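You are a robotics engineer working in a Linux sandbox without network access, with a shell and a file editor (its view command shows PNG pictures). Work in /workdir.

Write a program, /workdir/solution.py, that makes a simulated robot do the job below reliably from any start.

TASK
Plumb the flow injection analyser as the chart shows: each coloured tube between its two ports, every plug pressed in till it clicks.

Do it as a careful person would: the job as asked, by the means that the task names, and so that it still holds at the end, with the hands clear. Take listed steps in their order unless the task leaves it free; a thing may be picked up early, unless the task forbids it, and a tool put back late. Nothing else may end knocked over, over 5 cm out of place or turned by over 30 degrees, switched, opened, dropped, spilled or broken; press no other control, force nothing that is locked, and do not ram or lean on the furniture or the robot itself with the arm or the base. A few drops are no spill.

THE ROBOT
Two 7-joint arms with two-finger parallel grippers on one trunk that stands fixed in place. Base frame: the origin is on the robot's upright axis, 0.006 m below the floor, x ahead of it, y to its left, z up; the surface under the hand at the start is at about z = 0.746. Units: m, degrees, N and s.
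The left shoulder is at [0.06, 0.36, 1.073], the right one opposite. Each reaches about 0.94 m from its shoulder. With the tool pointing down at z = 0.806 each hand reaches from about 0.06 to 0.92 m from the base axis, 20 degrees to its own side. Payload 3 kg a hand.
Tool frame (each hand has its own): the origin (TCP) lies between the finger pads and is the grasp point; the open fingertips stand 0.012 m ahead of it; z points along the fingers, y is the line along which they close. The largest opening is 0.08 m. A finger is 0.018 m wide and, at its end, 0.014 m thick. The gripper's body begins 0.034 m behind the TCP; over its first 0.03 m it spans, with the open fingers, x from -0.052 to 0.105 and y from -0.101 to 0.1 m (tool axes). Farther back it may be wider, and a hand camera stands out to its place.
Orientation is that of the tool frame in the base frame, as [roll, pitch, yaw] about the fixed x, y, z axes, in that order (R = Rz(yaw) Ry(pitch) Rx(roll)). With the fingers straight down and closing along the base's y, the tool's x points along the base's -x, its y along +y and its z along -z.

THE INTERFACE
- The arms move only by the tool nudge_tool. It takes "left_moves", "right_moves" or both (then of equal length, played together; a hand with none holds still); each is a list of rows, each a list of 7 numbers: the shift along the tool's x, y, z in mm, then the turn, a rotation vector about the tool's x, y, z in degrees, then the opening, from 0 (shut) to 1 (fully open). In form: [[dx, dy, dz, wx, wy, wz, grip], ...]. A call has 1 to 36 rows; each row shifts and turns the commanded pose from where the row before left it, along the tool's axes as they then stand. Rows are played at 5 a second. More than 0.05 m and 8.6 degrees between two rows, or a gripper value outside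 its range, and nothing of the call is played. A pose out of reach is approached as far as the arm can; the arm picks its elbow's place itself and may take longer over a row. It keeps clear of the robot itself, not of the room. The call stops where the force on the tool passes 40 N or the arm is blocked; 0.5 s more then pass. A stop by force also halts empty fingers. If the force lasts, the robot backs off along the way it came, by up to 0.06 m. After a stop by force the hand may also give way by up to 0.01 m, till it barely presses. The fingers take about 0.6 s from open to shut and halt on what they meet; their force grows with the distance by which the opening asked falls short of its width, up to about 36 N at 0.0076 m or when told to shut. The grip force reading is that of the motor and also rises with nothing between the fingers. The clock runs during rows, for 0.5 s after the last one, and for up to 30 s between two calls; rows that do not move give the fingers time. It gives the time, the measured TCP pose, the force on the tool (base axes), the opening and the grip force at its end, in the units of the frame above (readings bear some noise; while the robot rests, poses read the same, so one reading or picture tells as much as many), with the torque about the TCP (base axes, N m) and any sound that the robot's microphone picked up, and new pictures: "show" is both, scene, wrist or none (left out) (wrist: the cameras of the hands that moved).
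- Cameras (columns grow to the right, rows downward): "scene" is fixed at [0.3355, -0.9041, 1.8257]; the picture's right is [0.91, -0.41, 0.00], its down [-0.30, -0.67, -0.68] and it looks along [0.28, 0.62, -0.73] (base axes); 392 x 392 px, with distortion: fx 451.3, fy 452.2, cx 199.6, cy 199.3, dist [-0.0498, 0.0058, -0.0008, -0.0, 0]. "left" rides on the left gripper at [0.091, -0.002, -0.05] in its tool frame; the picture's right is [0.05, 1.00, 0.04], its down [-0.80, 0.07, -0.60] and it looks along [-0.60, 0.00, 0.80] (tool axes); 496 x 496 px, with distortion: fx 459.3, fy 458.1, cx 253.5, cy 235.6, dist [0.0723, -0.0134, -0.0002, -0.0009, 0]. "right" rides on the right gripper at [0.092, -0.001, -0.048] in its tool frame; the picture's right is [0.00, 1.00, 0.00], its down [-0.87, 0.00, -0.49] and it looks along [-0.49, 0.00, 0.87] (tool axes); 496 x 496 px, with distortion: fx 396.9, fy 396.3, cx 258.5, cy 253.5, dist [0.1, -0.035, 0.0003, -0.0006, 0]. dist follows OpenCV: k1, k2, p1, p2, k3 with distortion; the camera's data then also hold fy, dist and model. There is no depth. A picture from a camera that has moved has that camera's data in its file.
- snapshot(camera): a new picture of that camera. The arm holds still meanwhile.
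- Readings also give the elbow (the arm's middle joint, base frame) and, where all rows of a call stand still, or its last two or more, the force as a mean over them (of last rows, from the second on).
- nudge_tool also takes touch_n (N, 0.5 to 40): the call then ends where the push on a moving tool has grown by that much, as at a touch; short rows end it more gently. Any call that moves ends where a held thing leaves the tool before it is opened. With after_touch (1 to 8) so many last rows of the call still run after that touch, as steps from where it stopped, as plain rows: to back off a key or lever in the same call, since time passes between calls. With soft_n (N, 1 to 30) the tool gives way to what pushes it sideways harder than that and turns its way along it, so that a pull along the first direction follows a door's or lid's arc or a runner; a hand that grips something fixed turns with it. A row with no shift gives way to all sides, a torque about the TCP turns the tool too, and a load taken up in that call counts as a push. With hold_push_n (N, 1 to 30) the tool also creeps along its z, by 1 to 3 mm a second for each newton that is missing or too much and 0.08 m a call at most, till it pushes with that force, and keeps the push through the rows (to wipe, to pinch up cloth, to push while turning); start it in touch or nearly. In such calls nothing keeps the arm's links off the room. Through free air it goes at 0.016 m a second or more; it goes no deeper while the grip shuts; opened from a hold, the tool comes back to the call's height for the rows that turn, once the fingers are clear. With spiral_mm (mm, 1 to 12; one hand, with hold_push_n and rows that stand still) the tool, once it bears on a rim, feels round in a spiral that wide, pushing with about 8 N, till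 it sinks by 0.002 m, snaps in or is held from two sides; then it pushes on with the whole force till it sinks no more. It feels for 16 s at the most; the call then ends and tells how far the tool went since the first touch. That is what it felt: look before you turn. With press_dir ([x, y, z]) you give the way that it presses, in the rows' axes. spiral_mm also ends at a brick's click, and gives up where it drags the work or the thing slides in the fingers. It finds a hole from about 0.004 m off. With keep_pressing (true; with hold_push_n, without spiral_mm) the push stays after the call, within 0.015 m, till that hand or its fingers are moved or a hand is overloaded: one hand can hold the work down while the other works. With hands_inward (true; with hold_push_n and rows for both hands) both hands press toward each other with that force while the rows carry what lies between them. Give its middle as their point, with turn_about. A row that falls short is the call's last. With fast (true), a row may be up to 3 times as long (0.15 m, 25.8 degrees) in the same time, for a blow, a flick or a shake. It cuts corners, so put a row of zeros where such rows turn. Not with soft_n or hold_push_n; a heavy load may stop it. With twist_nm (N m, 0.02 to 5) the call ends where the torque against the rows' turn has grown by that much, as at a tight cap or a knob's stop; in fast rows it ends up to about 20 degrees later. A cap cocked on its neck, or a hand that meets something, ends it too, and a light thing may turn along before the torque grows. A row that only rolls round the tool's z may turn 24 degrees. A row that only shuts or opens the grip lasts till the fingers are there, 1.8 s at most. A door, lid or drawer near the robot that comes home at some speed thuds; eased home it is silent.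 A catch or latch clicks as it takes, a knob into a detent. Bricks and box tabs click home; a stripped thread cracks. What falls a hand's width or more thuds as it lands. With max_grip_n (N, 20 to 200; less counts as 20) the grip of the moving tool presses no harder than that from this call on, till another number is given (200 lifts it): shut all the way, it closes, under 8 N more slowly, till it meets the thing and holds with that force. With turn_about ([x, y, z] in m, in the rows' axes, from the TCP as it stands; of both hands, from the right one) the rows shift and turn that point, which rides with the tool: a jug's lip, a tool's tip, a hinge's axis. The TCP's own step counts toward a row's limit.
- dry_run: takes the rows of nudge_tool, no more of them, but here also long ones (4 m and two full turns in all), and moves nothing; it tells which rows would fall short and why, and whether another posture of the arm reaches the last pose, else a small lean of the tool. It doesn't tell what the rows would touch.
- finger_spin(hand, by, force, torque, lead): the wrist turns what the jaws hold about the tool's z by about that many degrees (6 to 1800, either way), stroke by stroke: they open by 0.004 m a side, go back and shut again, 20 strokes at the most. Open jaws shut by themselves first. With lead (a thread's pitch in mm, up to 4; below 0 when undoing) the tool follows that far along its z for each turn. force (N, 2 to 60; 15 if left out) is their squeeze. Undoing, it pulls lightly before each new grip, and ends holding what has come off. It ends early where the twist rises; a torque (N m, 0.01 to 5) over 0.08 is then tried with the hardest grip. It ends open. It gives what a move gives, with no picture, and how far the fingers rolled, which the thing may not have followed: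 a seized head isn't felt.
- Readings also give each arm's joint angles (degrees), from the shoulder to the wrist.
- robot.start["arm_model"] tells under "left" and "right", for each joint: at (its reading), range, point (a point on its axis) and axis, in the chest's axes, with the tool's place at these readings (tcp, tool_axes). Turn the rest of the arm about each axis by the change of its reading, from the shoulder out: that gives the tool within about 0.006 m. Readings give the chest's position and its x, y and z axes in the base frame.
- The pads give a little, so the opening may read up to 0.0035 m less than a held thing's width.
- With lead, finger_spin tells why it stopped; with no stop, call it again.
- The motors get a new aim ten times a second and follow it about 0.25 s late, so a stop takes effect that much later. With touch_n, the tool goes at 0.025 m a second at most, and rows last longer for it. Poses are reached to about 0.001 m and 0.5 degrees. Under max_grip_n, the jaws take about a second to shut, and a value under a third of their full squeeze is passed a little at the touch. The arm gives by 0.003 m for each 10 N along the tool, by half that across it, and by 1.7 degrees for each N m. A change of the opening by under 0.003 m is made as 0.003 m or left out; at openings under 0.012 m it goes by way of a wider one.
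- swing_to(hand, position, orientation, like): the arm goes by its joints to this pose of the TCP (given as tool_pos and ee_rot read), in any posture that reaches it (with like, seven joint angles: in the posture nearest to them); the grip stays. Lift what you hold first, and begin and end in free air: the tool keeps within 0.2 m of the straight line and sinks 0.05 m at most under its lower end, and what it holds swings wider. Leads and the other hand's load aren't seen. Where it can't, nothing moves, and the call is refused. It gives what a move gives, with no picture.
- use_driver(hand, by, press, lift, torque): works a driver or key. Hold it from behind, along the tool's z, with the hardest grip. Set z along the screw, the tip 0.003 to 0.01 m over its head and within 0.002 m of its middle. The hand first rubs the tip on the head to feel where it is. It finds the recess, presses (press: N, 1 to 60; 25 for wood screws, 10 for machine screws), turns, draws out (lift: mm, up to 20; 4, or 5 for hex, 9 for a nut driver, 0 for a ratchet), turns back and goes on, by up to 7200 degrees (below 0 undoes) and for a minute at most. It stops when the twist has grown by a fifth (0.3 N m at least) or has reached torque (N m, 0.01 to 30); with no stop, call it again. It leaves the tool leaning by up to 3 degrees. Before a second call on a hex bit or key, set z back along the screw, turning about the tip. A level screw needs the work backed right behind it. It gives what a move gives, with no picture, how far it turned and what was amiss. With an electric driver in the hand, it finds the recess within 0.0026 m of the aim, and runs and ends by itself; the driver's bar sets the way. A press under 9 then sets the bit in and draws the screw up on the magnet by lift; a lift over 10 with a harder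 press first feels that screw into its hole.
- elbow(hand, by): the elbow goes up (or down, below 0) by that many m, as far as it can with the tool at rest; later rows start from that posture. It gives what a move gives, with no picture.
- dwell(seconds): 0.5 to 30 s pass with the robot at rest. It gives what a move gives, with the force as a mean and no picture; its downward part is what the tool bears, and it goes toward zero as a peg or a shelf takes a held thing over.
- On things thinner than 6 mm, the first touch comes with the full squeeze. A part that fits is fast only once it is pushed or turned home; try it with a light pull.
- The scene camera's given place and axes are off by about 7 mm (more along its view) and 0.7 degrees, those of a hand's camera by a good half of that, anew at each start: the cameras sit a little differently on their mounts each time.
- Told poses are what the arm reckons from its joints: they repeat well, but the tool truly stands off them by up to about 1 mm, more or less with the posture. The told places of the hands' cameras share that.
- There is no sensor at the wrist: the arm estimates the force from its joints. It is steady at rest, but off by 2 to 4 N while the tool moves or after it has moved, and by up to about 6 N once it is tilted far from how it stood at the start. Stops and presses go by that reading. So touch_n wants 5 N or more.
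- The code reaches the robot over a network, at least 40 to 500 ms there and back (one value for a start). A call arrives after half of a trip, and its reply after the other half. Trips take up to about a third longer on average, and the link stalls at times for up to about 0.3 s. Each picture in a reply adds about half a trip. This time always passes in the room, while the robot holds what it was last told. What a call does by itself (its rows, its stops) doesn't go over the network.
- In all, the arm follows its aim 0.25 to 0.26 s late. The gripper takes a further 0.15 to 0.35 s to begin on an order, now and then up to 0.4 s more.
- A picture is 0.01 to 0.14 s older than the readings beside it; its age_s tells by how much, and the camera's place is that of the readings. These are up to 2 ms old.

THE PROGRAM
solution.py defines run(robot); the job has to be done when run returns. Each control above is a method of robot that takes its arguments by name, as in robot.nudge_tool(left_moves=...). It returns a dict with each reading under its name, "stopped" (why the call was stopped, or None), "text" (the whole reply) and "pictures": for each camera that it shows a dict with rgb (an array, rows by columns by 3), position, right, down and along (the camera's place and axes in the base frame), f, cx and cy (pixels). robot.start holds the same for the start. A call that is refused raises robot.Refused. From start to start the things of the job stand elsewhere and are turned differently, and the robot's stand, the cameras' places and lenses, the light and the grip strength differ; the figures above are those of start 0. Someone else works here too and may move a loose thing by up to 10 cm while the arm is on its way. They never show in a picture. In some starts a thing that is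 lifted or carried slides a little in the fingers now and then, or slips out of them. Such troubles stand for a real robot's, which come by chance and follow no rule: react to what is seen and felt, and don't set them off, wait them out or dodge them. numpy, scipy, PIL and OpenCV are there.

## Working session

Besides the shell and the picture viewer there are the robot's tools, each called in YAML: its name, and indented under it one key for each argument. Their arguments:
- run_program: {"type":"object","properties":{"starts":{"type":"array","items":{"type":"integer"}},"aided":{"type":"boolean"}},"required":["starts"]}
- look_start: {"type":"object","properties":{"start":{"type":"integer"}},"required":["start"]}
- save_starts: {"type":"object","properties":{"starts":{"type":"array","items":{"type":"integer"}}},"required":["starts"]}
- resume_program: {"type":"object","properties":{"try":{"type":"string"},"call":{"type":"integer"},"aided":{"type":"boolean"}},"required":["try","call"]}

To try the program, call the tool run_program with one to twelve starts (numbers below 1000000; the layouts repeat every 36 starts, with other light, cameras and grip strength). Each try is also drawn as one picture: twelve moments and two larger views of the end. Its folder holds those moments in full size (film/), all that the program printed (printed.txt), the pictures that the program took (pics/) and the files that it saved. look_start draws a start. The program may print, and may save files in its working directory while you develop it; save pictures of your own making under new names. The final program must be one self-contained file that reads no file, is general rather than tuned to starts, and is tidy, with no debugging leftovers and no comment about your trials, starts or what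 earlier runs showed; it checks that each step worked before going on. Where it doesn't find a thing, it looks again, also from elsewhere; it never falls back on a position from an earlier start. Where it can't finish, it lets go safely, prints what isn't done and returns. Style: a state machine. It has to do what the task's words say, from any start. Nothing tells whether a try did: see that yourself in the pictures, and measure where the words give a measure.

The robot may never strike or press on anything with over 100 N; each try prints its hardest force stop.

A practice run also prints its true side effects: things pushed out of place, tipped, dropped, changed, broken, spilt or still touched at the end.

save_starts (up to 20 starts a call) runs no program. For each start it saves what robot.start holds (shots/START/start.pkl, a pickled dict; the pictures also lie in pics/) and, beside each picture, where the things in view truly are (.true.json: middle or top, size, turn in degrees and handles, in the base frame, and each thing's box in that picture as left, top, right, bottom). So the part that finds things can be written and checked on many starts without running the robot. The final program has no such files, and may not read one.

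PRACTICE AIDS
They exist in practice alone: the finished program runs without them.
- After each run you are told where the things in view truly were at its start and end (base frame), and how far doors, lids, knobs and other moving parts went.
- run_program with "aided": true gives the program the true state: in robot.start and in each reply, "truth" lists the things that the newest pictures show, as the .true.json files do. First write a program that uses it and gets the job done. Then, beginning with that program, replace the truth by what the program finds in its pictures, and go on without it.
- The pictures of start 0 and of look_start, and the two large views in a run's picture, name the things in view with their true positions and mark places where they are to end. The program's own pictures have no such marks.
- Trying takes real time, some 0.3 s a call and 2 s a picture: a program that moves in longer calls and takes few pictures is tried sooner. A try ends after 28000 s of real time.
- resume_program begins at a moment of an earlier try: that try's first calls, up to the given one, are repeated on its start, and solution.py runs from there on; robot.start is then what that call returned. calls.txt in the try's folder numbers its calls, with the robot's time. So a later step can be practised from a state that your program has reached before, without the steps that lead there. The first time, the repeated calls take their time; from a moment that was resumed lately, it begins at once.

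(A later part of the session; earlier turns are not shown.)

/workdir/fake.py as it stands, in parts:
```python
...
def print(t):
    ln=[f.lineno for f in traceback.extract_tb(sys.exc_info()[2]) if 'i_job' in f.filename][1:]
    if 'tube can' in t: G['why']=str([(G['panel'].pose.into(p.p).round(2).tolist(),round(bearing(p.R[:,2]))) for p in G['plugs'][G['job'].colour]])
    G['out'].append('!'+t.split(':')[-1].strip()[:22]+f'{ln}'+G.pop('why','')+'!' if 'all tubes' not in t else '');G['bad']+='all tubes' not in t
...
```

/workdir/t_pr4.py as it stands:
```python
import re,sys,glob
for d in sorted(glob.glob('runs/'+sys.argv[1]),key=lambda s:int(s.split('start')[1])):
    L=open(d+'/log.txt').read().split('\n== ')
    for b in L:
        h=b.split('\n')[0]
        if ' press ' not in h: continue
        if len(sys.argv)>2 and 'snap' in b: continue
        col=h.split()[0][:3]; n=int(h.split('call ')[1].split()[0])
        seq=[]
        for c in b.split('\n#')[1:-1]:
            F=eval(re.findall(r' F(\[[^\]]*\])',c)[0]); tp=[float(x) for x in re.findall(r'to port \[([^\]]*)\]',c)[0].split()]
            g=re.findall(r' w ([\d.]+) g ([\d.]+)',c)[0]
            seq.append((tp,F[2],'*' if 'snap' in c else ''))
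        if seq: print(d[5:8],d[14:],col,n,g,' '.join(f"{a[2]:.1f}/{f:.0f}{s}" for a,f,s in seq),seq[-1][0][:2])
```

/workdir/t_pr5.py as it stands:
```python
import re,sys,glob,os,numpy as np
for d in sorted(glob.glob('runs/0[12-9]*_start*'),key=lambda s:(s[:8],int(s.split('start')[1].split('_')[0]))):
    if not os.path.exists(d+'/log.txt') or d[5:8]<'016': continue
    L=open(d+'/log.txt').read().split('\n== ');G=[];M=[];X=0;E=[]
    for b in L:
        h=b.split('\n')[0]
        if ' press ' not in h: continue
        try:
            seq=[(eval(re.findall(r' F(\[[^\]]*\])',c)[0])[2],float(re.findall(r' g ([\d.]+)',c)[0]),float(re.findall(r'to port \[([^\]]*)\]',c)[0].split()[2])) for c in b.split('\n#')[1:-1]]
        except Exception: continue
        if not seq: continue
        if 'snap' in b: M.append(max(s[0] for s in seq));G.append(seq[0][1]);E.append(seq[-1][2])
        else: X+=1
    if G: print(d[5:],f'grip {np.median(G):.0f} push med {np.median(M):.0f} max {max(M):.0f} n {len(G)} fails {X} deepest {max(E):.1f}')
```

```bash
cd /workdir && echo FAILED PRESSES && python t_pr4.py '02[3-8]_start*' x | cut -c1-260 && python t_pr4.py '03*_start*' x | cut -c1-260 && echo SAMPLE && python t_pr4.py '030_start*' | cut -c1-220 | head -40; python t_pr5.py | tail -50
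```

```text
FAILED PRESSES
030 490 ora 625 ('0.0122', '31.5') -1.0/6 -0.9/6 -0.4/9 -0.1/12 [0.1, 0.05]
030 490 ora 640 ('0.0122', '31.1') -2.7/8 -2.6/10 -1.0/11 -0.7/15 [0.29, 0.38]
030 490 ora 655 ('0.0125', '31.2') -3.3/1 -0.7/2 -0.7/3 -0.8/6 -0.8/10 -0.7/12 -0.5/16 -0.3/18 [2.94, -0.6]
030 490 ora 684 ('0.0125', '30.4') 0.9/4 3.6/2 3.6/4 3.6/7 3.6/11 3.7/13 3.9/15 4.4/18 5.2/21 5.6/23 7.8/25 9.5/25 9.8/28 [-0.2, 3.7]
SAMPLE
030 58 blu 111 ('0.0124', '32.9') -0.1/1 0.2/1 0.9/2 1.4/4 1.9/7 2.2/10 3.2/12 3.7/14 4.1/18 7.1/16* [-0.33, -0.15]
030 58 blu 149 ('0.0124', '33.3') 0.1/0 0.5/2 1.4/3 1.6/4 1.9/6 2.4/9 3.4/11 3.9/14 4.6/17 7.0/15 8.7/17* [-0.3, 0.12]
030 58 yel 224 ('0.0124', '32.4') -0.5/-1 -0.2/0 1.2/2 1.4/6 2.4/9 2.9/11 3.5/15 4.0/18 6.1/18 8.4/18* [-0.01, 0.03]
030 58 yel 262 ('0.0124', '32.9') -0.2/0 0.2/2 0.4/2 1.3/4 2.4/8 3.2/10 3.5/13 4.4/15 4.8/17 8.7/15* [-0.13, 0.2]
030 58 red 343 ('0.0124', '33.2') 0.3/1 0.7/2 1.4/4 1.6/5 1.8/9 3.2/12 4.0/15 4.4/17 4.8/21 8.7/17* [0.18, -0.43]
030 58 red 382 ('0.0123', '33.0') 0.4/3 0.8/3 1.5/6 2.3/9 2.9/10 3.7/14 4.2/18 4.7/19 8.0/17* [-0.04, -0.12]
030 58 gre 447 ('0.0124', '33.0') 0.3/1 0.6/2 1.6/3 1.9/4 2.7/6 3.1/10 3.6/11 4.1/15 4.8/17 5.3/20 9.1/18* [-0.23, -0.33]
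030 58 gre 488 ('0.0124', '33.1') -0.3/0 0.4/1 0.6/3 1.2/4 1.7/7 2.0/10 3.4/10 3.5/12 4.2/16 4.7/16 5.0/20 9.1/20* [-0.47, -0.16]
030 58 ora 573 ('0.0126', '33.6') -0.2/2 0.1/3 0.7/5 1.0/5 2.1/8 3.0/12 3.5/15 3.9/16 4.1/20 8.2/17* [0.07, 0.49]
030 58 ora 612 ('0.0124', '33.0') 0.4/2 0.6/4 1.3/5 1.6/9 3.0/10 3.5/13 3.9/15 4.8/18 7.1/18 8.9/18* [0.27, 1.16]
030 58 pur 712 ('0.0124', '32.6') 0.1/0 0.3/2 1.3/4 1.9/7 2.5/10 3.4/14 4.1/17 4.3/19 4.9/22 8.8/16* [0.31, 0.25]
030 58 pur 751 ('0.0126', '33.0') -0.0/2 -0.0/3 1.1/5 2.0/8 2.9/12 3.1/14 3.7/17 4.2/20 7.2/20* [0.18, 0.69]
030 58 bla 848 ('0.0124', '32.7') -0.2/0 -0.0/2 0.8/3 1.0/4 1.8/7 2.4/10 3.1/13 3.7/16 4.7/18 7.9/17* [-0.19, -0.04]
030 58 bla 887 ('0.0126', '33.3') 0.5/3 0.8/4 1.0/4 1.9/6 2.8/10 3.6/13 4.1/15 4.8/18 7.9/17* [0.33, -0.07]
030 94 blu 112 ('0.0123', '43.8') -0.6/-1 -0.4/1 0.9/0 1.5/5 1.7/7 2.4/10 2.8/12 3.3/15 4.0/18 6.3/18 7.8/19* [-0.01, 0.22]
030 94 blu 152 ('0.0123', '44.1') -0.2/-1 0.1/0 1.2/2 1.8/4 2.5/6 3.0/10 3.4/12 4.2/16 8.1/14* [-0.29, 0.12]
030 94 yel 220 ('0.0123', '44.0') -0.3/-0 0.1/0 0.8/2 1.2/5 2.0/7 3.0/8 3.4/11 3.9/14 4.3/18 8.1/14* [-0.51, 0.17]
030 94 yel 259 ('0.012', '43.8') -0.2/-2 0.2/-1 1.1/-0 1.4/2 2.2/5 2.6/8 3.1/10 3.9/13 4.4/16 7.3/14* [-0.17, -0.31]
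030 94 red 339 ('0.0123', '43.8') -0.1/-1 0.2/0 0.9/1 1.6/3 1.7/6 3.1/10 3.7/11 4.1/12 6.7/13 8.7/15* [-0.07, 0.65]
030 94 red 377 ('0.0125', '44.4') -0.2/-1 0.0/0 1.0/3 2.0/5 2.6/8 3.0/10 3.8/12 4.6/14 8.0/12* [-0.53, 0.4]
030 94 gre 446 ('0.0122', '44.0') -0.3/0 0.0/2 0.9/3 1.3/6 2.3/9 3.0/12 3.5/14 3.8/17 4.2/18 7.7/18* [-0.27, 0.2]
030 94 gre 486 ('0.0123', '44.0') -0.2/0 0.1/1 0.8/4 0.9/7 2.2/9 2.8/12 3.0/14 3.5/17 4.3/21 8.1/17* [0.78, -0.25]
030 94 ora 569 ('0.0125', '44.4') -0.1/0 0.2/2 1.7/4 2.1/6 2.7/9 3.6/13 3.8/13 4.2/17 6.7/15 8.7/16* [-0.06, 0.08]
030 94 ora 609 ('0.0123', '43.9') -0.2/0 0.2/1 0.9/3 1.4/4 1.6/8 2.4/10 3.0/12 3.5/15 4.1/17 5.8/17 8.4/17* [-0.07, 0.35]
030 94 pur 717 ('0.0123', '43.6') 0.4/0 0.9/1 1.6/4 1.6/4 1.7/9 1.8/12 4.6/13 5.0/16 5.3/18 5.8/21 9.8/18* [0.64, 0.02]
030 94 pur 757 ('0.0123', '44.3') 0.6/1 1.2/1 1.4/3 2.4/4 2.9/5 3.3/8 4.2/12 4.7/13 5.3/16 8.3/15 9.6/17* [0.38, -0.1]
030 94 bla 834 ('0.0123', '43.7') 0.2/0 0.5/2 1.4/4 2.1/6 2.6/10 3.1/11 4.2/15 4.5/18 6.6/17 8.6/17* [-0.11, 0.1]
030 94 bla 873 ('0.012', '43.9') 0.2/1 0.6/2 0.9/6 2.2/8 3.1/10 3.9/14 4.5/17 6.5/16 8.8/17* [0.15, -0.08]
030 130 blu 111 ('0.0123', '44.5') -0.6/2 -0.1/3 0.1/4 0.9/6 1.4/8 2.7/10 3.1/12 3.7/14 4.1/17 6.4/17 8.3/18* [-0.08, 0.19]
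030 130 blu 151 ('0.0122', '45.5') -0.5/1 -0.1/2 0.9/4 1.4/7 2.2/10 3.1/13 3.4/16 4.0/19 4.5/22 8.4/17* [0.38, 0.22]
030 130 yel 220 ('0.0122', '45.0') 0.8/2 1.1/3 1.9/6 2.4/8 3.2/11 3.9/13 4.4/16 5.2/18 6.0/21 9.6/18* [0.51, 0.03]
030 130 yel 258 ('0.0122', '45.2') 0.6/0 0.7/2 1.4/3 1.9/5 2.6/8 3.0/12 4.3/14 4.8/17 5.2/20 8.3/18* [-0.46, -0.15]
030 130 red 340 ('0.0122', '45.0') 0.2/2 0.4/3 0.7/4 1.5/7 1.9/9 3.1/11 3.6/14 4.2/16 4.6/19 5.1/22 8.7/18* [-0.17, 0.48]
030 130 red 379 ('0.0122', '44.7') -0.9/2 -0.5/2 -0.1/4 1.3/6 1.8/10 2.4/12 3.1/14 3.8/18 6.9/15* [-0.07, 0.34]
030 130 gre 443 ('0.012', '45.1') 0.1/1 0.3/2 1.7/5 2.1/7 2.8/11 3.5/12 4.0/15 4.5/18 7.2/18 9.0/20* [-0.16, 0.0]
030 130 gre 484 ('0.0122', '44.8') 0.2/2 0.5/4 0.9/4 1.9/6 2.3/9 2.7/10 3.5/13 4.1/16 4.6/19 8.4/18* [-0.11, 0.04]
030 130 ora 564 ('0.0123', '44.8') 0.4/1 0.9/2 1.1/3 2.0/4 2.8/6 3.7/11 4.2/13 4.9/16 5.2/18 8.7/17* [-0.12, 0.1]
030 130 ora 603 ('0.0123', '44.5') -0.8/2 -0.0/3 0.3/4 1.7/6 1.9/9 2.6/12 3.3/14 4.0/17 4.7/20 8.4/16* [0.43, -0.11]
030 130 pur 707 ('0.012', '44.5') 0.4/3 0.6/4 1.8/6 2.4/8 3.0/12 3.8/14 4.5/17 4.9/18 7.6/18 9.2/19* [0.2, 0.15]
030 130 pur 746 ('0.0123', '44.8') -0.7/1 0.2/2 0.4/3 1.5/6 1.9/9 3.1/10 3.4/14 3.9/18 4.3/19 7.0/18 9.0/20* [0.5, -0.08]
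016_start9 grip 27 push med 19 max 19 n 1 fails 1 deepest 6.7
017_start13 grip 33 push med 18 max 18 n 1 fails 0 deepest 7.7
018_start16 grip 31 push med 15 max 15 n 1 fails 0 deepest 8.5
020_start0 grip 36 push med 18 max 22 n 14 fails 1 deepest 10.3
020_start1 grip 31 push med 19 max 21 n 14 fails 0 deepest 9.2
020_start2 grip 26 push med 18 max 22 n 14 fails 1 deepest 9.1
020_start3 grip 32 push med 19 max 23 n 14 fails 1 deepest 8.6
020_start15 grip 29 push med 19 max 22 n 14 fails 0 deepest 9.7
020_start17 grip 32 push med 20 max 23 n 14 fails 1 deepest 8.9
020_start18 grip 42 push med 20 max 22 n 14 fails 1 deepest 10.4
020_start19 grip 29 push med 20 max 23 n 15 fails 1 deepest 9.1
020_start20 grip 34 push med 18 max 21 n 14 fails 1 deepest 9.9
020_start21 grip 25 push med 20 max 22 n 14 fails 1 deepest 9.1
020_start22 grip 43 push med 17 max 21 n 14 fails 3 deepest 9.4
020_start23 grip 34 push med 17 max 20 n 14 fails 0 deepest 8.8
023_start40 grip 43 push med 20 max 22 n 14 fails 0 deepest 8.8
023_start41 grip 38 push med 19 max 21 n 14 fails 0 deepest 8.6
023_start42 grip 31 push med 19 max 22 n 14 fails 0 deepest 9.1
023_start43 grip 27 push med 20 max 21 n 14 fails 1 deepest 9.9
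023_start44 grip 30 push med 19 max 22 n 14 fails 3 deepest 11.8
023_start45 grip 38 push med 19 max 20 n 14 fails 0 deepest 8.5
023_start46 grip 41 push med 19 max 23 n 14 fails 1 deepest 9.4
023_start47 grip 31 push med 18 max 21 n 14 fails 1 deepest 8.8
023_start48 grip 25 push med 18 max 22 n 14 fails 0 deepest 9.0
023_start49 grip 26 push med 19 max 21 n 14 fails 0 deepest 9.6
023_start50 grip 29 push med 18 max 21 n 14 fails 0 deepest 9.2
023_start52 grip 28 push med 18 max 20 n 14 fails 2 deepest 9.0
026_start27 grip 32 push med 19 max 22 n 14 fails 0 deepest 11.3
026_start30 grip 30 push med 18 max 21 n 15 fails 0 deepest 9.2
026_start32 grip 23 push med 18 max 20 n 14 fails 0 deepest 9.1
026_start33 grip 31 push med 20 max 22 n 14 fails 1 deepest 10.4
026_start60 grip 25 push med 20 max 23 n 14 fails 0 deepest 10.0
026_start61 grip 42 push med 20 max 22 n 14 fails 1 deepest 9.0
027_start32 grip 23 push med 19 max 22 n 14 fails 0 deepest 9.3
027_start33 grip 31 push med 19 max 24 n 14 fails 2 deepest 9.3
027_start60 grip 25 push med 19 max 22 n 15 fails 13 deepest 9.9
027_start63 grip 36 push med 20 max 28 n 14 fails 0 deepest 9.5
027_start64 grip 37 push med 19 max 30 n 14 fails 0 deepest 9.1
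027_start65 grip 23 push med 18 max 21 n 14 fails 1 deepest 9.8
028_start40 grip 43 push med 20 max 22 n 14 fails 0 deepest 8.8
028_start49 grip 26 push med 19 max 26 n 14 fails 0 deepest 9.2
028_start60 grip 25 push med 20 max 22 n 14 fails 0 deepest 9.7
028_start64 grip 37 push med 19 max 22 n 14 fails 1 deepest 10.0
028_start66 grip 26 push med 20 max 22 n 14 fails 0 deepest 10.0
028_start67 grip 42 push med 19 max 22 n 15 fails 1 deepest 10.1
030_start58 grip 33 push med 19 max 22 n 14 fails 0 deepest 9.1
030_start94 grip 44 push med 17 max 21 n 14 fails 0 deepest 9.8
030_start130 grip 45 push med 19 max 22 n 14 fails 0 deepest 9.6
030_start490 grip 31 push med 19 max 25 n 14 fails 4 deepest 11.6Traceback (most recent call last):
  File "/workdir/t_pr4.py", line 3, in <module>
    L=open(d+'/log.txt').read().split('\n== ')
      ~~~~^^^^^^^^^^^^^^
FileNotFoundError: [Errno 2] No such file or directory: 'runs/024_start24/log.txt'
Traceback (most recent call last):
  File "/workdir/t_pr4.py", line 3, in <module>
    L=open(d+'/log.txt').read().split('\n== ')
      ~~~~^^^^^^^^^^^^^^
FileNotFoundError: [Errno 2] No such file or directory: 'runs/031_start490/log.txt'
```

```bash
cd /workdir && cat runs/029_start490/printed.txt | head -30; grep -n -i "force\|stop" runs/029_start490/calls.txt | cut -c1-240 | head -30; ls runs/029_start490 | head; head -c 1200 runs/029_start490/calls.txt
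```

```text
green, brush: stopped in row 6 (right hand): the force on the tool passed its limit at 55 N (the readings are from after the stop); the commanded pose is now the measured one
green, line_up: the tube has slipped
all tubes are plumbed
calls.txt
film
film.png
pics
printed.txt
solution.py
1 3.9 s nudge_tool
2 5.3 s swing_to
3 6.1 s swing_to
4 7.5 s swing_to
5 7.7 s snapshot
6 7.9 s snapshot
7 9.7 s swing_to
8 12.8 s nudge_tool
9 14.3 s swing_to
10 15.5 s swing_to
11 15.7 s snapshot
12 19.3 s nudge_tool
13 19.4 s snapshot
14 23.0 s nudge_tool
15 24.4 s swing_to
16 25.2 s swing_to
17 25.4 s snapshot
18 30.0 s nudge_tool
19 30.2 s snapshot
20 33.8 s nudge_tool
21 35.1 s swing_to
22 35.3 s snapshot
23 38.9 s nudge_tool
24 39.0 s snapshot
25 45.8 s nudge_tool
26 46.0 s snapshot
27 49.2 s nudge_tool
28 50.6 s swing_to
29 50.7 s snapshot
30 51.0 s snapshot
31 54.0 s nudge_tool
32 54.2 s snapshot
33 54.4 s snapshot
34 66.8 s nudge_tool
35 68.1 s swing_to
36 69.0 s swing_to
37 69.2 s snapshot
38 73.7 s nudge_tool
39 75.1 s swing_to
40 77.1 s nudge_tool
41 77.3 s snapshot
42 79.9 s nudge_tool
43 82.2 s nudge_tool
44 83.0 s nudge_tool
45 84.3 s nudge_tool
46 85.5 s nudge_tool
47 88.0 s nudge_tool
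48 89.6 s nudge_tool
49 94.9 s nudge_tool
50 96.6 s nudge_tool
51 96.7 s snapshot
52 98.9 s nudge_tool
53 99.1 s snapshot
54 102.4 s nudge_tool
55 104.7 s nudge_tool
56 104.9 s snapshot
57 106.8 s nudge_tool
58 107.0 s snapshot
59 109.9 s nudge_tool
60 111.1 s nudge_tool
61 113.4 s nu
```

```bash
cd /workdir && sed -i "s|^    L=open|    if not __import__('os').path.exists(d+'/log.txt'): continue\n    L=open|" t_pr4.py && python t_pr4.py '02[0-8]_start*' x | cut -c1-260; cat runs/031_start490/printed.txt runs/032_start490/printed.txt runs/033_start490/printed.txt | cut -c1-300 | head -60
```

```text
020 0 ora 585 ('0.0126', '36.2') -0.1/0 0.2/1 0.2/4 0.2/7 0.2/12 [-0.32, -0.08]
020 2 pur 722 ('0.0122', '25.9') -0.3/1 0.2/3 0.2/4 0.2/10 0.2/14 [-0.56, -0.34]
020 3 gre 465 ('0.012', '31.9') -0.7/0 0.0/1 0.2/2 0.7/7 1.6/9 2.9/13 3.7/15 4.3/19 6.3/18 6.7/22 [-0.81, 0.61]
020 17 blu 118 ('0.0122', '31.7') -0.7/3 -0.2/4 0.6/8 0.8/12 [0.27, -0.05]
020 18 pur 733 ('0.0125', '41.7') -0.9/2 -0.9/5 -0.9/9 -0.9/14 [-0.26, 0.31]
020 19 gre 459 ('0.0125', '28.8') -0.1/3 0.3/4 0.3/6 0.3/10 0.3/14 [-0.28, -0.02]
020 20 pur 725 ('0.0124', '33.8') 0.1/1 0.6/2 0.6/3 0.6/9 0.6/13 [-0.44, -0.1]
020 21 gre 432 ('0.0121', '25.1') -0.6/3 0.1/5 0.2/8 0.9/13 [0.46, -0.35]
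020 22 gre 443 ('0.0124', '42.7') -2.9/2 -2.9/5 -2.9/8 -2.9/12 [-0.12, -0.33]
020 22 gre 458 ('0.0124', '42.6') -1.9/1 -1.9/3 -1.9/8 -1.9/12 -1.9/15 [-0.13, -0.09]
020 22 gre 511 ('0.0122', '42.8') -0.1/-2 -0.1/-0 -0.1/1 -0.1/5 -0.1/8 -0.1/12 [-0.06, -0.05]
027 33 blu 115 ('0.0129', '31.5') -0.0/2 -0.0/3 -0.0/6 -0.0/12 [-0.29, -0.26]
027 33 gre 649 ('0.0129', '30.5') 0.3/0 0.8/1 1.5/4 1.5/5 2.0/8 3.3/11 3.9/14 4.8/17 6.5/18 6.8/21 [-0.06, 0.22]
026 33 gre 584 ('0.0129', '31.2') 0.4/0 1.1/1 1.3/3 2.5/7 3.3/10 4.1/14 4.9/16 5.4/20 7.2/20 8.0/23 [-0.3, 0.18]
023 43 bla 730 ('0.0123', '26.9') -3.3/6 -3.3/11 [-0.04, 0.1]
023 44 bla 751 ('0.0119', '29.8') -2.2/2 -2.2/7 -2.2/10 -2.1/15 [-0.18, -0.41]
023 44 bla 766 ('0.0119', '29.9') -3.8/7 -3.8/12 -3.8/15 [-0.09, 0.21]
023 44 bla 780 ('0.0122', '29.7') 0.6/2 4.9/6 4.9/7 5.0/11 5.4/14 5.9/18 6.4/20 7.3/23 8.3/25 9.5/28 9.6/32 [-0.99, -2.91]
023 46 bla 852 ('0.0127', '41.4') -0.2/2 0.3/4 0.3/6 0.3/9 0.3/14 [-0.35, -0.33]
023 47 bla 822 ('0.012', '31.1') -2.0/6 -2.0/9 -2.0/12 [0.47, -0.2]
023 52 blu 135 ('0.0126', '27.9') 0.3/1 1.1/2 1.4/4 2.4/5 3.0/9 3.5/13 4.3/16 4.6/18 5.1/22 6.5/23 8.7/22 9.9/24 9.9/27 9.9/32 [0.33, -0.96]
023 52 gre 573 ('0.0122', '28.6') -1.6/0 -1.6/6 -1.6/10 -1.5/12 [0.1, -0.17]
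027 60 bla 1109 ('0.0132', '24.9') 0.1/2 0.9/4 0.9/5 1.6/8 1.7/12 1.9/16 2.0/18 2.4/23 3.6/24 5.3/26 6.1/29 [-1.18, 0.14]
027 60 bla 1136 ('0.0132', '24.6') -0.7/1 0.5/1 1.5/1 2.3/2 3.1/2 3.7/4 3.6/6 3.6/11 3.6/14 3.6/19 3.5/22 3.5/26 3.5/29 3.5/33 [-0.44, 0.36]
027 60 bla 1161 ('0.0132', '25.2') 3.7/2 4.7/2 4.8/3 4.9/5 4.9/9 4.9/13 4.9/16 4.9/20 4.9/23 4.9/28 4.9/30 4.9/36 [-0.86, -0.26]
027 60 bla 1184 ('0.0132', '24.4') 4.1/2 4.7/10 4.7/11 4.7/14 4.7/19 4.7/22 4.7/25 4.6/29 4.6/32 [-3.48, -3.09]
027 60 bla 1211 ('0.0129', '24.9') 0.0/2 1.2/2 2.0/2 3.0/2 3.8/2 4.7/2 4.8/4 4.8/8 4.7/11 4.7/17 4.7/20 4.7/24 4.7/26 4.7/30 5.0/34 [0.4, -0.24]
027 60 bla 1242 ('0.0129', '24.7') -0.1/1 1.0/1 2.2/1 2.9/2 3.8/2 4.3/3 4.3/4 4.3/9 4.3/12 4.3/16 4.3/19 4.3/25 4.3/28 4.3/32 [0.17, 0.33]
027 60 bla 1267 ('0.0132', '25.1') 4.6/2 7.2/1 7.4/2 7.5/5 7.4/7 7.4/12 7.5/15 7.5/20 7.5/24 7.6/28 8.0/30 8.1/34 [5.03, -1.65]
027 60 bla 1295 ('0.0132', '24.9') 3.7/2 6.3/3 6.5/4 6.5/6 6.5/10 6.5/14 6.5/19 6.5/22 6.5/27 6.6/30 6.6/35 [0.08, -0.46]
027 60 bla 1324 ('0.0132', '24.9') 0.8/2 1.4/1 2.5/1 3.3/2 3.3/4 3.4/9 3.4/12 3.4/17 3.4/20 3.5/24 3.5/28 3.5/33 [-0.05, 0.05]
027 60 bla 1347 ('0.0132', '24.9') 0.2/1 1.2/1 2.3/1 3.3/1 3.8/2 3.9/3 3.9/8 3.9/11 4.0/16 4.9/18 5.3/21 7.0/22 7.1/28 [2.08, 0.57]
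027 60 bla 1376 ('0.0132', '25.2') 4.1/2 5.0/7 5.1/10 5.1/11 5.2/14 5.3/19 5.4/22 5.5/27 5.5/30 5.6/34 [-4.92, -6.08]
027 60 bla 1397 ('0.0129', '24.5') -3.0/2 -3.2/10 -3.2/11 -3.0/17 -2.9/20 [-1.17, -8.88]
027 60 bla 2306 ('0.0129', '25.0') -0.5/3 -0.5/5 0.0/7 0.1/11 [0.02, -0.04]
026 61 blu 147 ('0.0128', '42.4') -2.5/8 1.2/3 1.4/4 1.8/7 2.1/8 2.1/9 3.4/13 3.9/16 4.7/19 5.3/21 7.2/22 7.5/25 [-0.08, 0.19]
028 64 pur 768 ('0.0126', '36.9') -2.2/4 -2.2/10 -2.2/13 [-0.23, 0.29]
027 65 red 376 ('0.0127', '22.6') -0.4/2 -0.2/3 -0.2/7 -0.2/11 -0.2/13 [0.0, -0.13]
028 67 pur 1136 ('0.0128', '41.9') 0.2/0 1.3/0 1.4/3 1.4/6 1.4/9 1.4/16 2.4/18 3.7/20 4.8/24 6.1/25 7.6/27 9.6/28 13.4/25 15.9/26 16.0/33 [-4.04, -7.06]
['time: 826.2', 'right_tool_pos: [0.8012, -0.0176, 0.8251]', 'right_ee_rot: [178.6, -16.0, -1.5]', 'right_ft_force: [-1.5, 0.5, 0.2]', 'right_ft_torque: [-0.17, -0.03, 0.12]', 'right_width: 0.0122', 'right_grasp_force: 31.3', 'right_joint angles: [19.2, 62.7, 11.1, 61.0, -25.4, 45.3, -138.9]', 'righ
['time: 1739.6', 'right_tool_pos: [0.8122, -0.1555, 0.7897]', 'right_ee_rot: [-178.9, 3.1, -35.5]', 'right_ft_force: [-5.8, -0.1, 5.2]', 'right_ft_torque: [0.02, -0.11, 0.24]', 'right_width: 0.0133', 'right_grasp_force: 31.3', 'right_joint angles: [4.4, 68.5, 19.1, 53.2, -16.8, 61.8, -124.3]', 'righ
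['time: 835.1', 'left_tool_pos: [0.7163, 0.1859, 0.9283]', 'left_ee_rot: [-179.9, 37.6, 109.6]', 'left_ft_force: [0.1, -1.8, -1.0]', 'left_ft_torque: [0.04, 0.03, 0.13]', 'left_width: 0.0304', 'left_grasp_force: 0.1', 'left_joint angles: [5.3, 27.2, 5.8, 108.0, 53.7, 37.6, -102.1]', 'left_elbow: [0.
```

```bash
cd /workdir && cat t_veil2.py; cat > t_pr6.py <<'E'
# check stiffness rule on all logged presses
import re,sys,glob,os,numpy as np
R=[]
for d in sorted(glob.glob('runs/0[23]*_start*')):
    if not os.path.exists(d+'/log.txt'): continue
    for b in open(d+'/log.txt').read().split('\n== '):
        h=b.split('\n')[0]
        if ' press ' not in h: continue
        try:
            cs=b.split('\n#')[1:-1]
            seq=[(float(re.findall(r'to port \[([^\]]*)\]',c)[0].split()[2]),eval(re.findall(r' F(\[[^\]]*\])',c)[0])[2],'snap' in c,float(re.findall(r' tilt ([\d.]+)',c)[0])) for c in cs]
        except Exception: continue
        if not seq: continue
        g=re.findall(r"'rear', (\[[^\]]*\])",h)
        R.append((d[5:].replace('_start','s')+' '+h[:40],seq,'snap' in b,'spiral' in b,eval(g[0]) if g else None))
print(len(R),sum(r[2] for r in R))
for k,thr in ((2,.25),(2,.35),(3,.35),(3,.55)):
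    fp=[];top=[]
    for name,seq,ok,sp,g in R:
        D=[-9,-9,-9]+[s[0] for s in seq];stop=None
        for i,s in enumerate(seq):
            if s[2]: break
            if s[1]>11+6*sp and (D[i+3]-D[i+3-k]<thr or s[0]<=1.2): stop=s[1];break
        if ok and stop: fp.append((name,seq))
        if not ok: top.append(stop or max(s[1] for s in seq))
    print(k,thr,'false stops',len(fp),'fail pushes',np.sort(top).round().astype(int).tolist())
    if (k,thr)==(2,.25):
        for n,s in fp: print('   ',n,' '.join(f'{a:.1f}/{f:.0f}' for a,f,*_ in s))
G=np.array([r[4][2] for r in R if r[2] and r[4]]);print('grip z ok',np.percentile(G,[0,1,5,50,95,99,100]))
print('grip z fail',np.sort([r[4][2] for r in R if not r[2] and r[4]]))
E
python t_pr6.py
```

```text
import pickle,sys,numpy as np,collections
np.set_printoptions(precision=1,suppress=True)
A,B=(pickle.load(open(f,'rb')) for f in sys.argv[1:3])
nm=np.linalg.norm
def errs(R):
    E={r['name']:1000*(r['p']+.0015*r['z']-r['t']['centre']) for r in R if r['t'] and nm(r['p']-r['t']['centre'])<.02}
    G=collections.defaultdict(list)
    for r in R:
        if r['name'] in E: G[r['name'].split(':')[0],r['hand']].append(E[r['name']])
    return {r['name']:E[r['name']]-np.median(G[r['name'].split(':')[0],r['hand']],0) for r in R if r['name'] in E}
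EA,EB=errs(A),errs(B)
tilt=lambda r:np.degrees(np.arccos(-r['z'][2]))
for E,R in ((EA,A),(EB,B)): print(len(E),np.percentile([nm(e) for e in E.values()],[50,90,95,99]).round(2).tolist(),'tilt',np.percentile([abs(tilt(r)-(r['t'].get('tilt') or 0)) for r in R if r['name'] in E],[50,90,95,99]).round(2).tolist())
for a,b in zip(A,B):
    d=1000*nm(a['p']+.02*a['z']-b['p']-.02*b['z'])
    if d>0.9 or 'draw_back' in a['nxt']:
        n=a['name'];print(n.ljust(11),a['colour'][:3],a['second'],'X' if 'draw_back' in a['nxt'] else ' ',f'd{d:.1f}',EA.get(n),EB.get(n),f"tilt {tilt(a):.0f} {tilt(b):.0f} true {a['t'] and a['t'].get('tilt')}",a['scores'].round(2).tolist(),b['scores'].round(2).tolist(),int(a['n'][1]),int(b['n'][1]))
691 648
2 0.25 false stops 2 fail pushes [11, 11, 11, 11, 11, 12, 12, 12, 12, 12, 12, 12, 12, 12, 12, 12, 12, 13, 13, 13, 13, 14, 14, 14, 14, 14, 15, 16, 18, 19, 19, 19, 20, 20, 20, 21, 22, 23, 25, 28, 29, 32, 32]
    020s17 blue press after call 133 t=203.9 holds  -0.6/4 -0.2/5 0.3/8 0.9/12 2.1/13 3.2/17 3.7/19 4.3/22 7.2/20
    030s94 purple press after call 717 t=1230.9 hol 0.4/0 0.9/1 1.6/4 1.6/4 1.7/9 1.8/12 4.6/13 5.0/16 5.3/18 5.8/21 9.8/18
2 0.35 false stops 3 fail pushes [11, 11, 11, 11, 11, 12, 12, 12, 12, 12, 12, 12, 12, 12, 12, 12, 12, 13, 13, 13, 13, 14, 14, 14, 14, 14, 15, 16, 16, 18, 19, 19, 19, 20, 20, 20, 21, 22, 23, 25, 28, 32, 32]
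3 0.35 false stops 2 fail pushes [11, 11, 11, 11, 11, 12, 12, 12, 12, 12, 12, 12, 12, 12, 12, 12, 12, 13, 13, 13, 13, 14, 14, 14, 14, 14, 15, 16, 18, 19, 19, 19, 20, 20, 20, 21, 22, 23, 25, 28, 29, 32, 32]
3 0.55 false stops 2 fail pushes [11, 11, 11, 11, 11, 12, 12, 12, 12, 12, 12, 12, 12, 12, 12, 12, 12, 13, 13, 13, 13, 14, 14, 14, 14, 14, 15, 16, 18, 18, 19, 19, 19, 20, 20, 20, 21, 22, 23, 25, 28, 32, 32]
grip z ok [-14.4   -12.953 -11.8   -10.3    -9.3    -8.747  -5.7  ]
grip z fail [-14.1 -11.1 -11.  -11.  -10.8 -10.8 -10.7 -10.4 -10.3 -10.2 -10.1 -10.1
 -10.1 -10.   -9.9  -9.7  -9.5  -9.5  -9.4  -9.3  -9.1  -8.7  -8.5  -8.4
  -8.   -7.9  -7.9  -7.9  -7.8  -7.6  -7.6  -7.5  -7.3  -7.2  -7.   -6.4
  -6.2  -6.   -5.9  -5.2  -2.8  -1.9   5.5]
```

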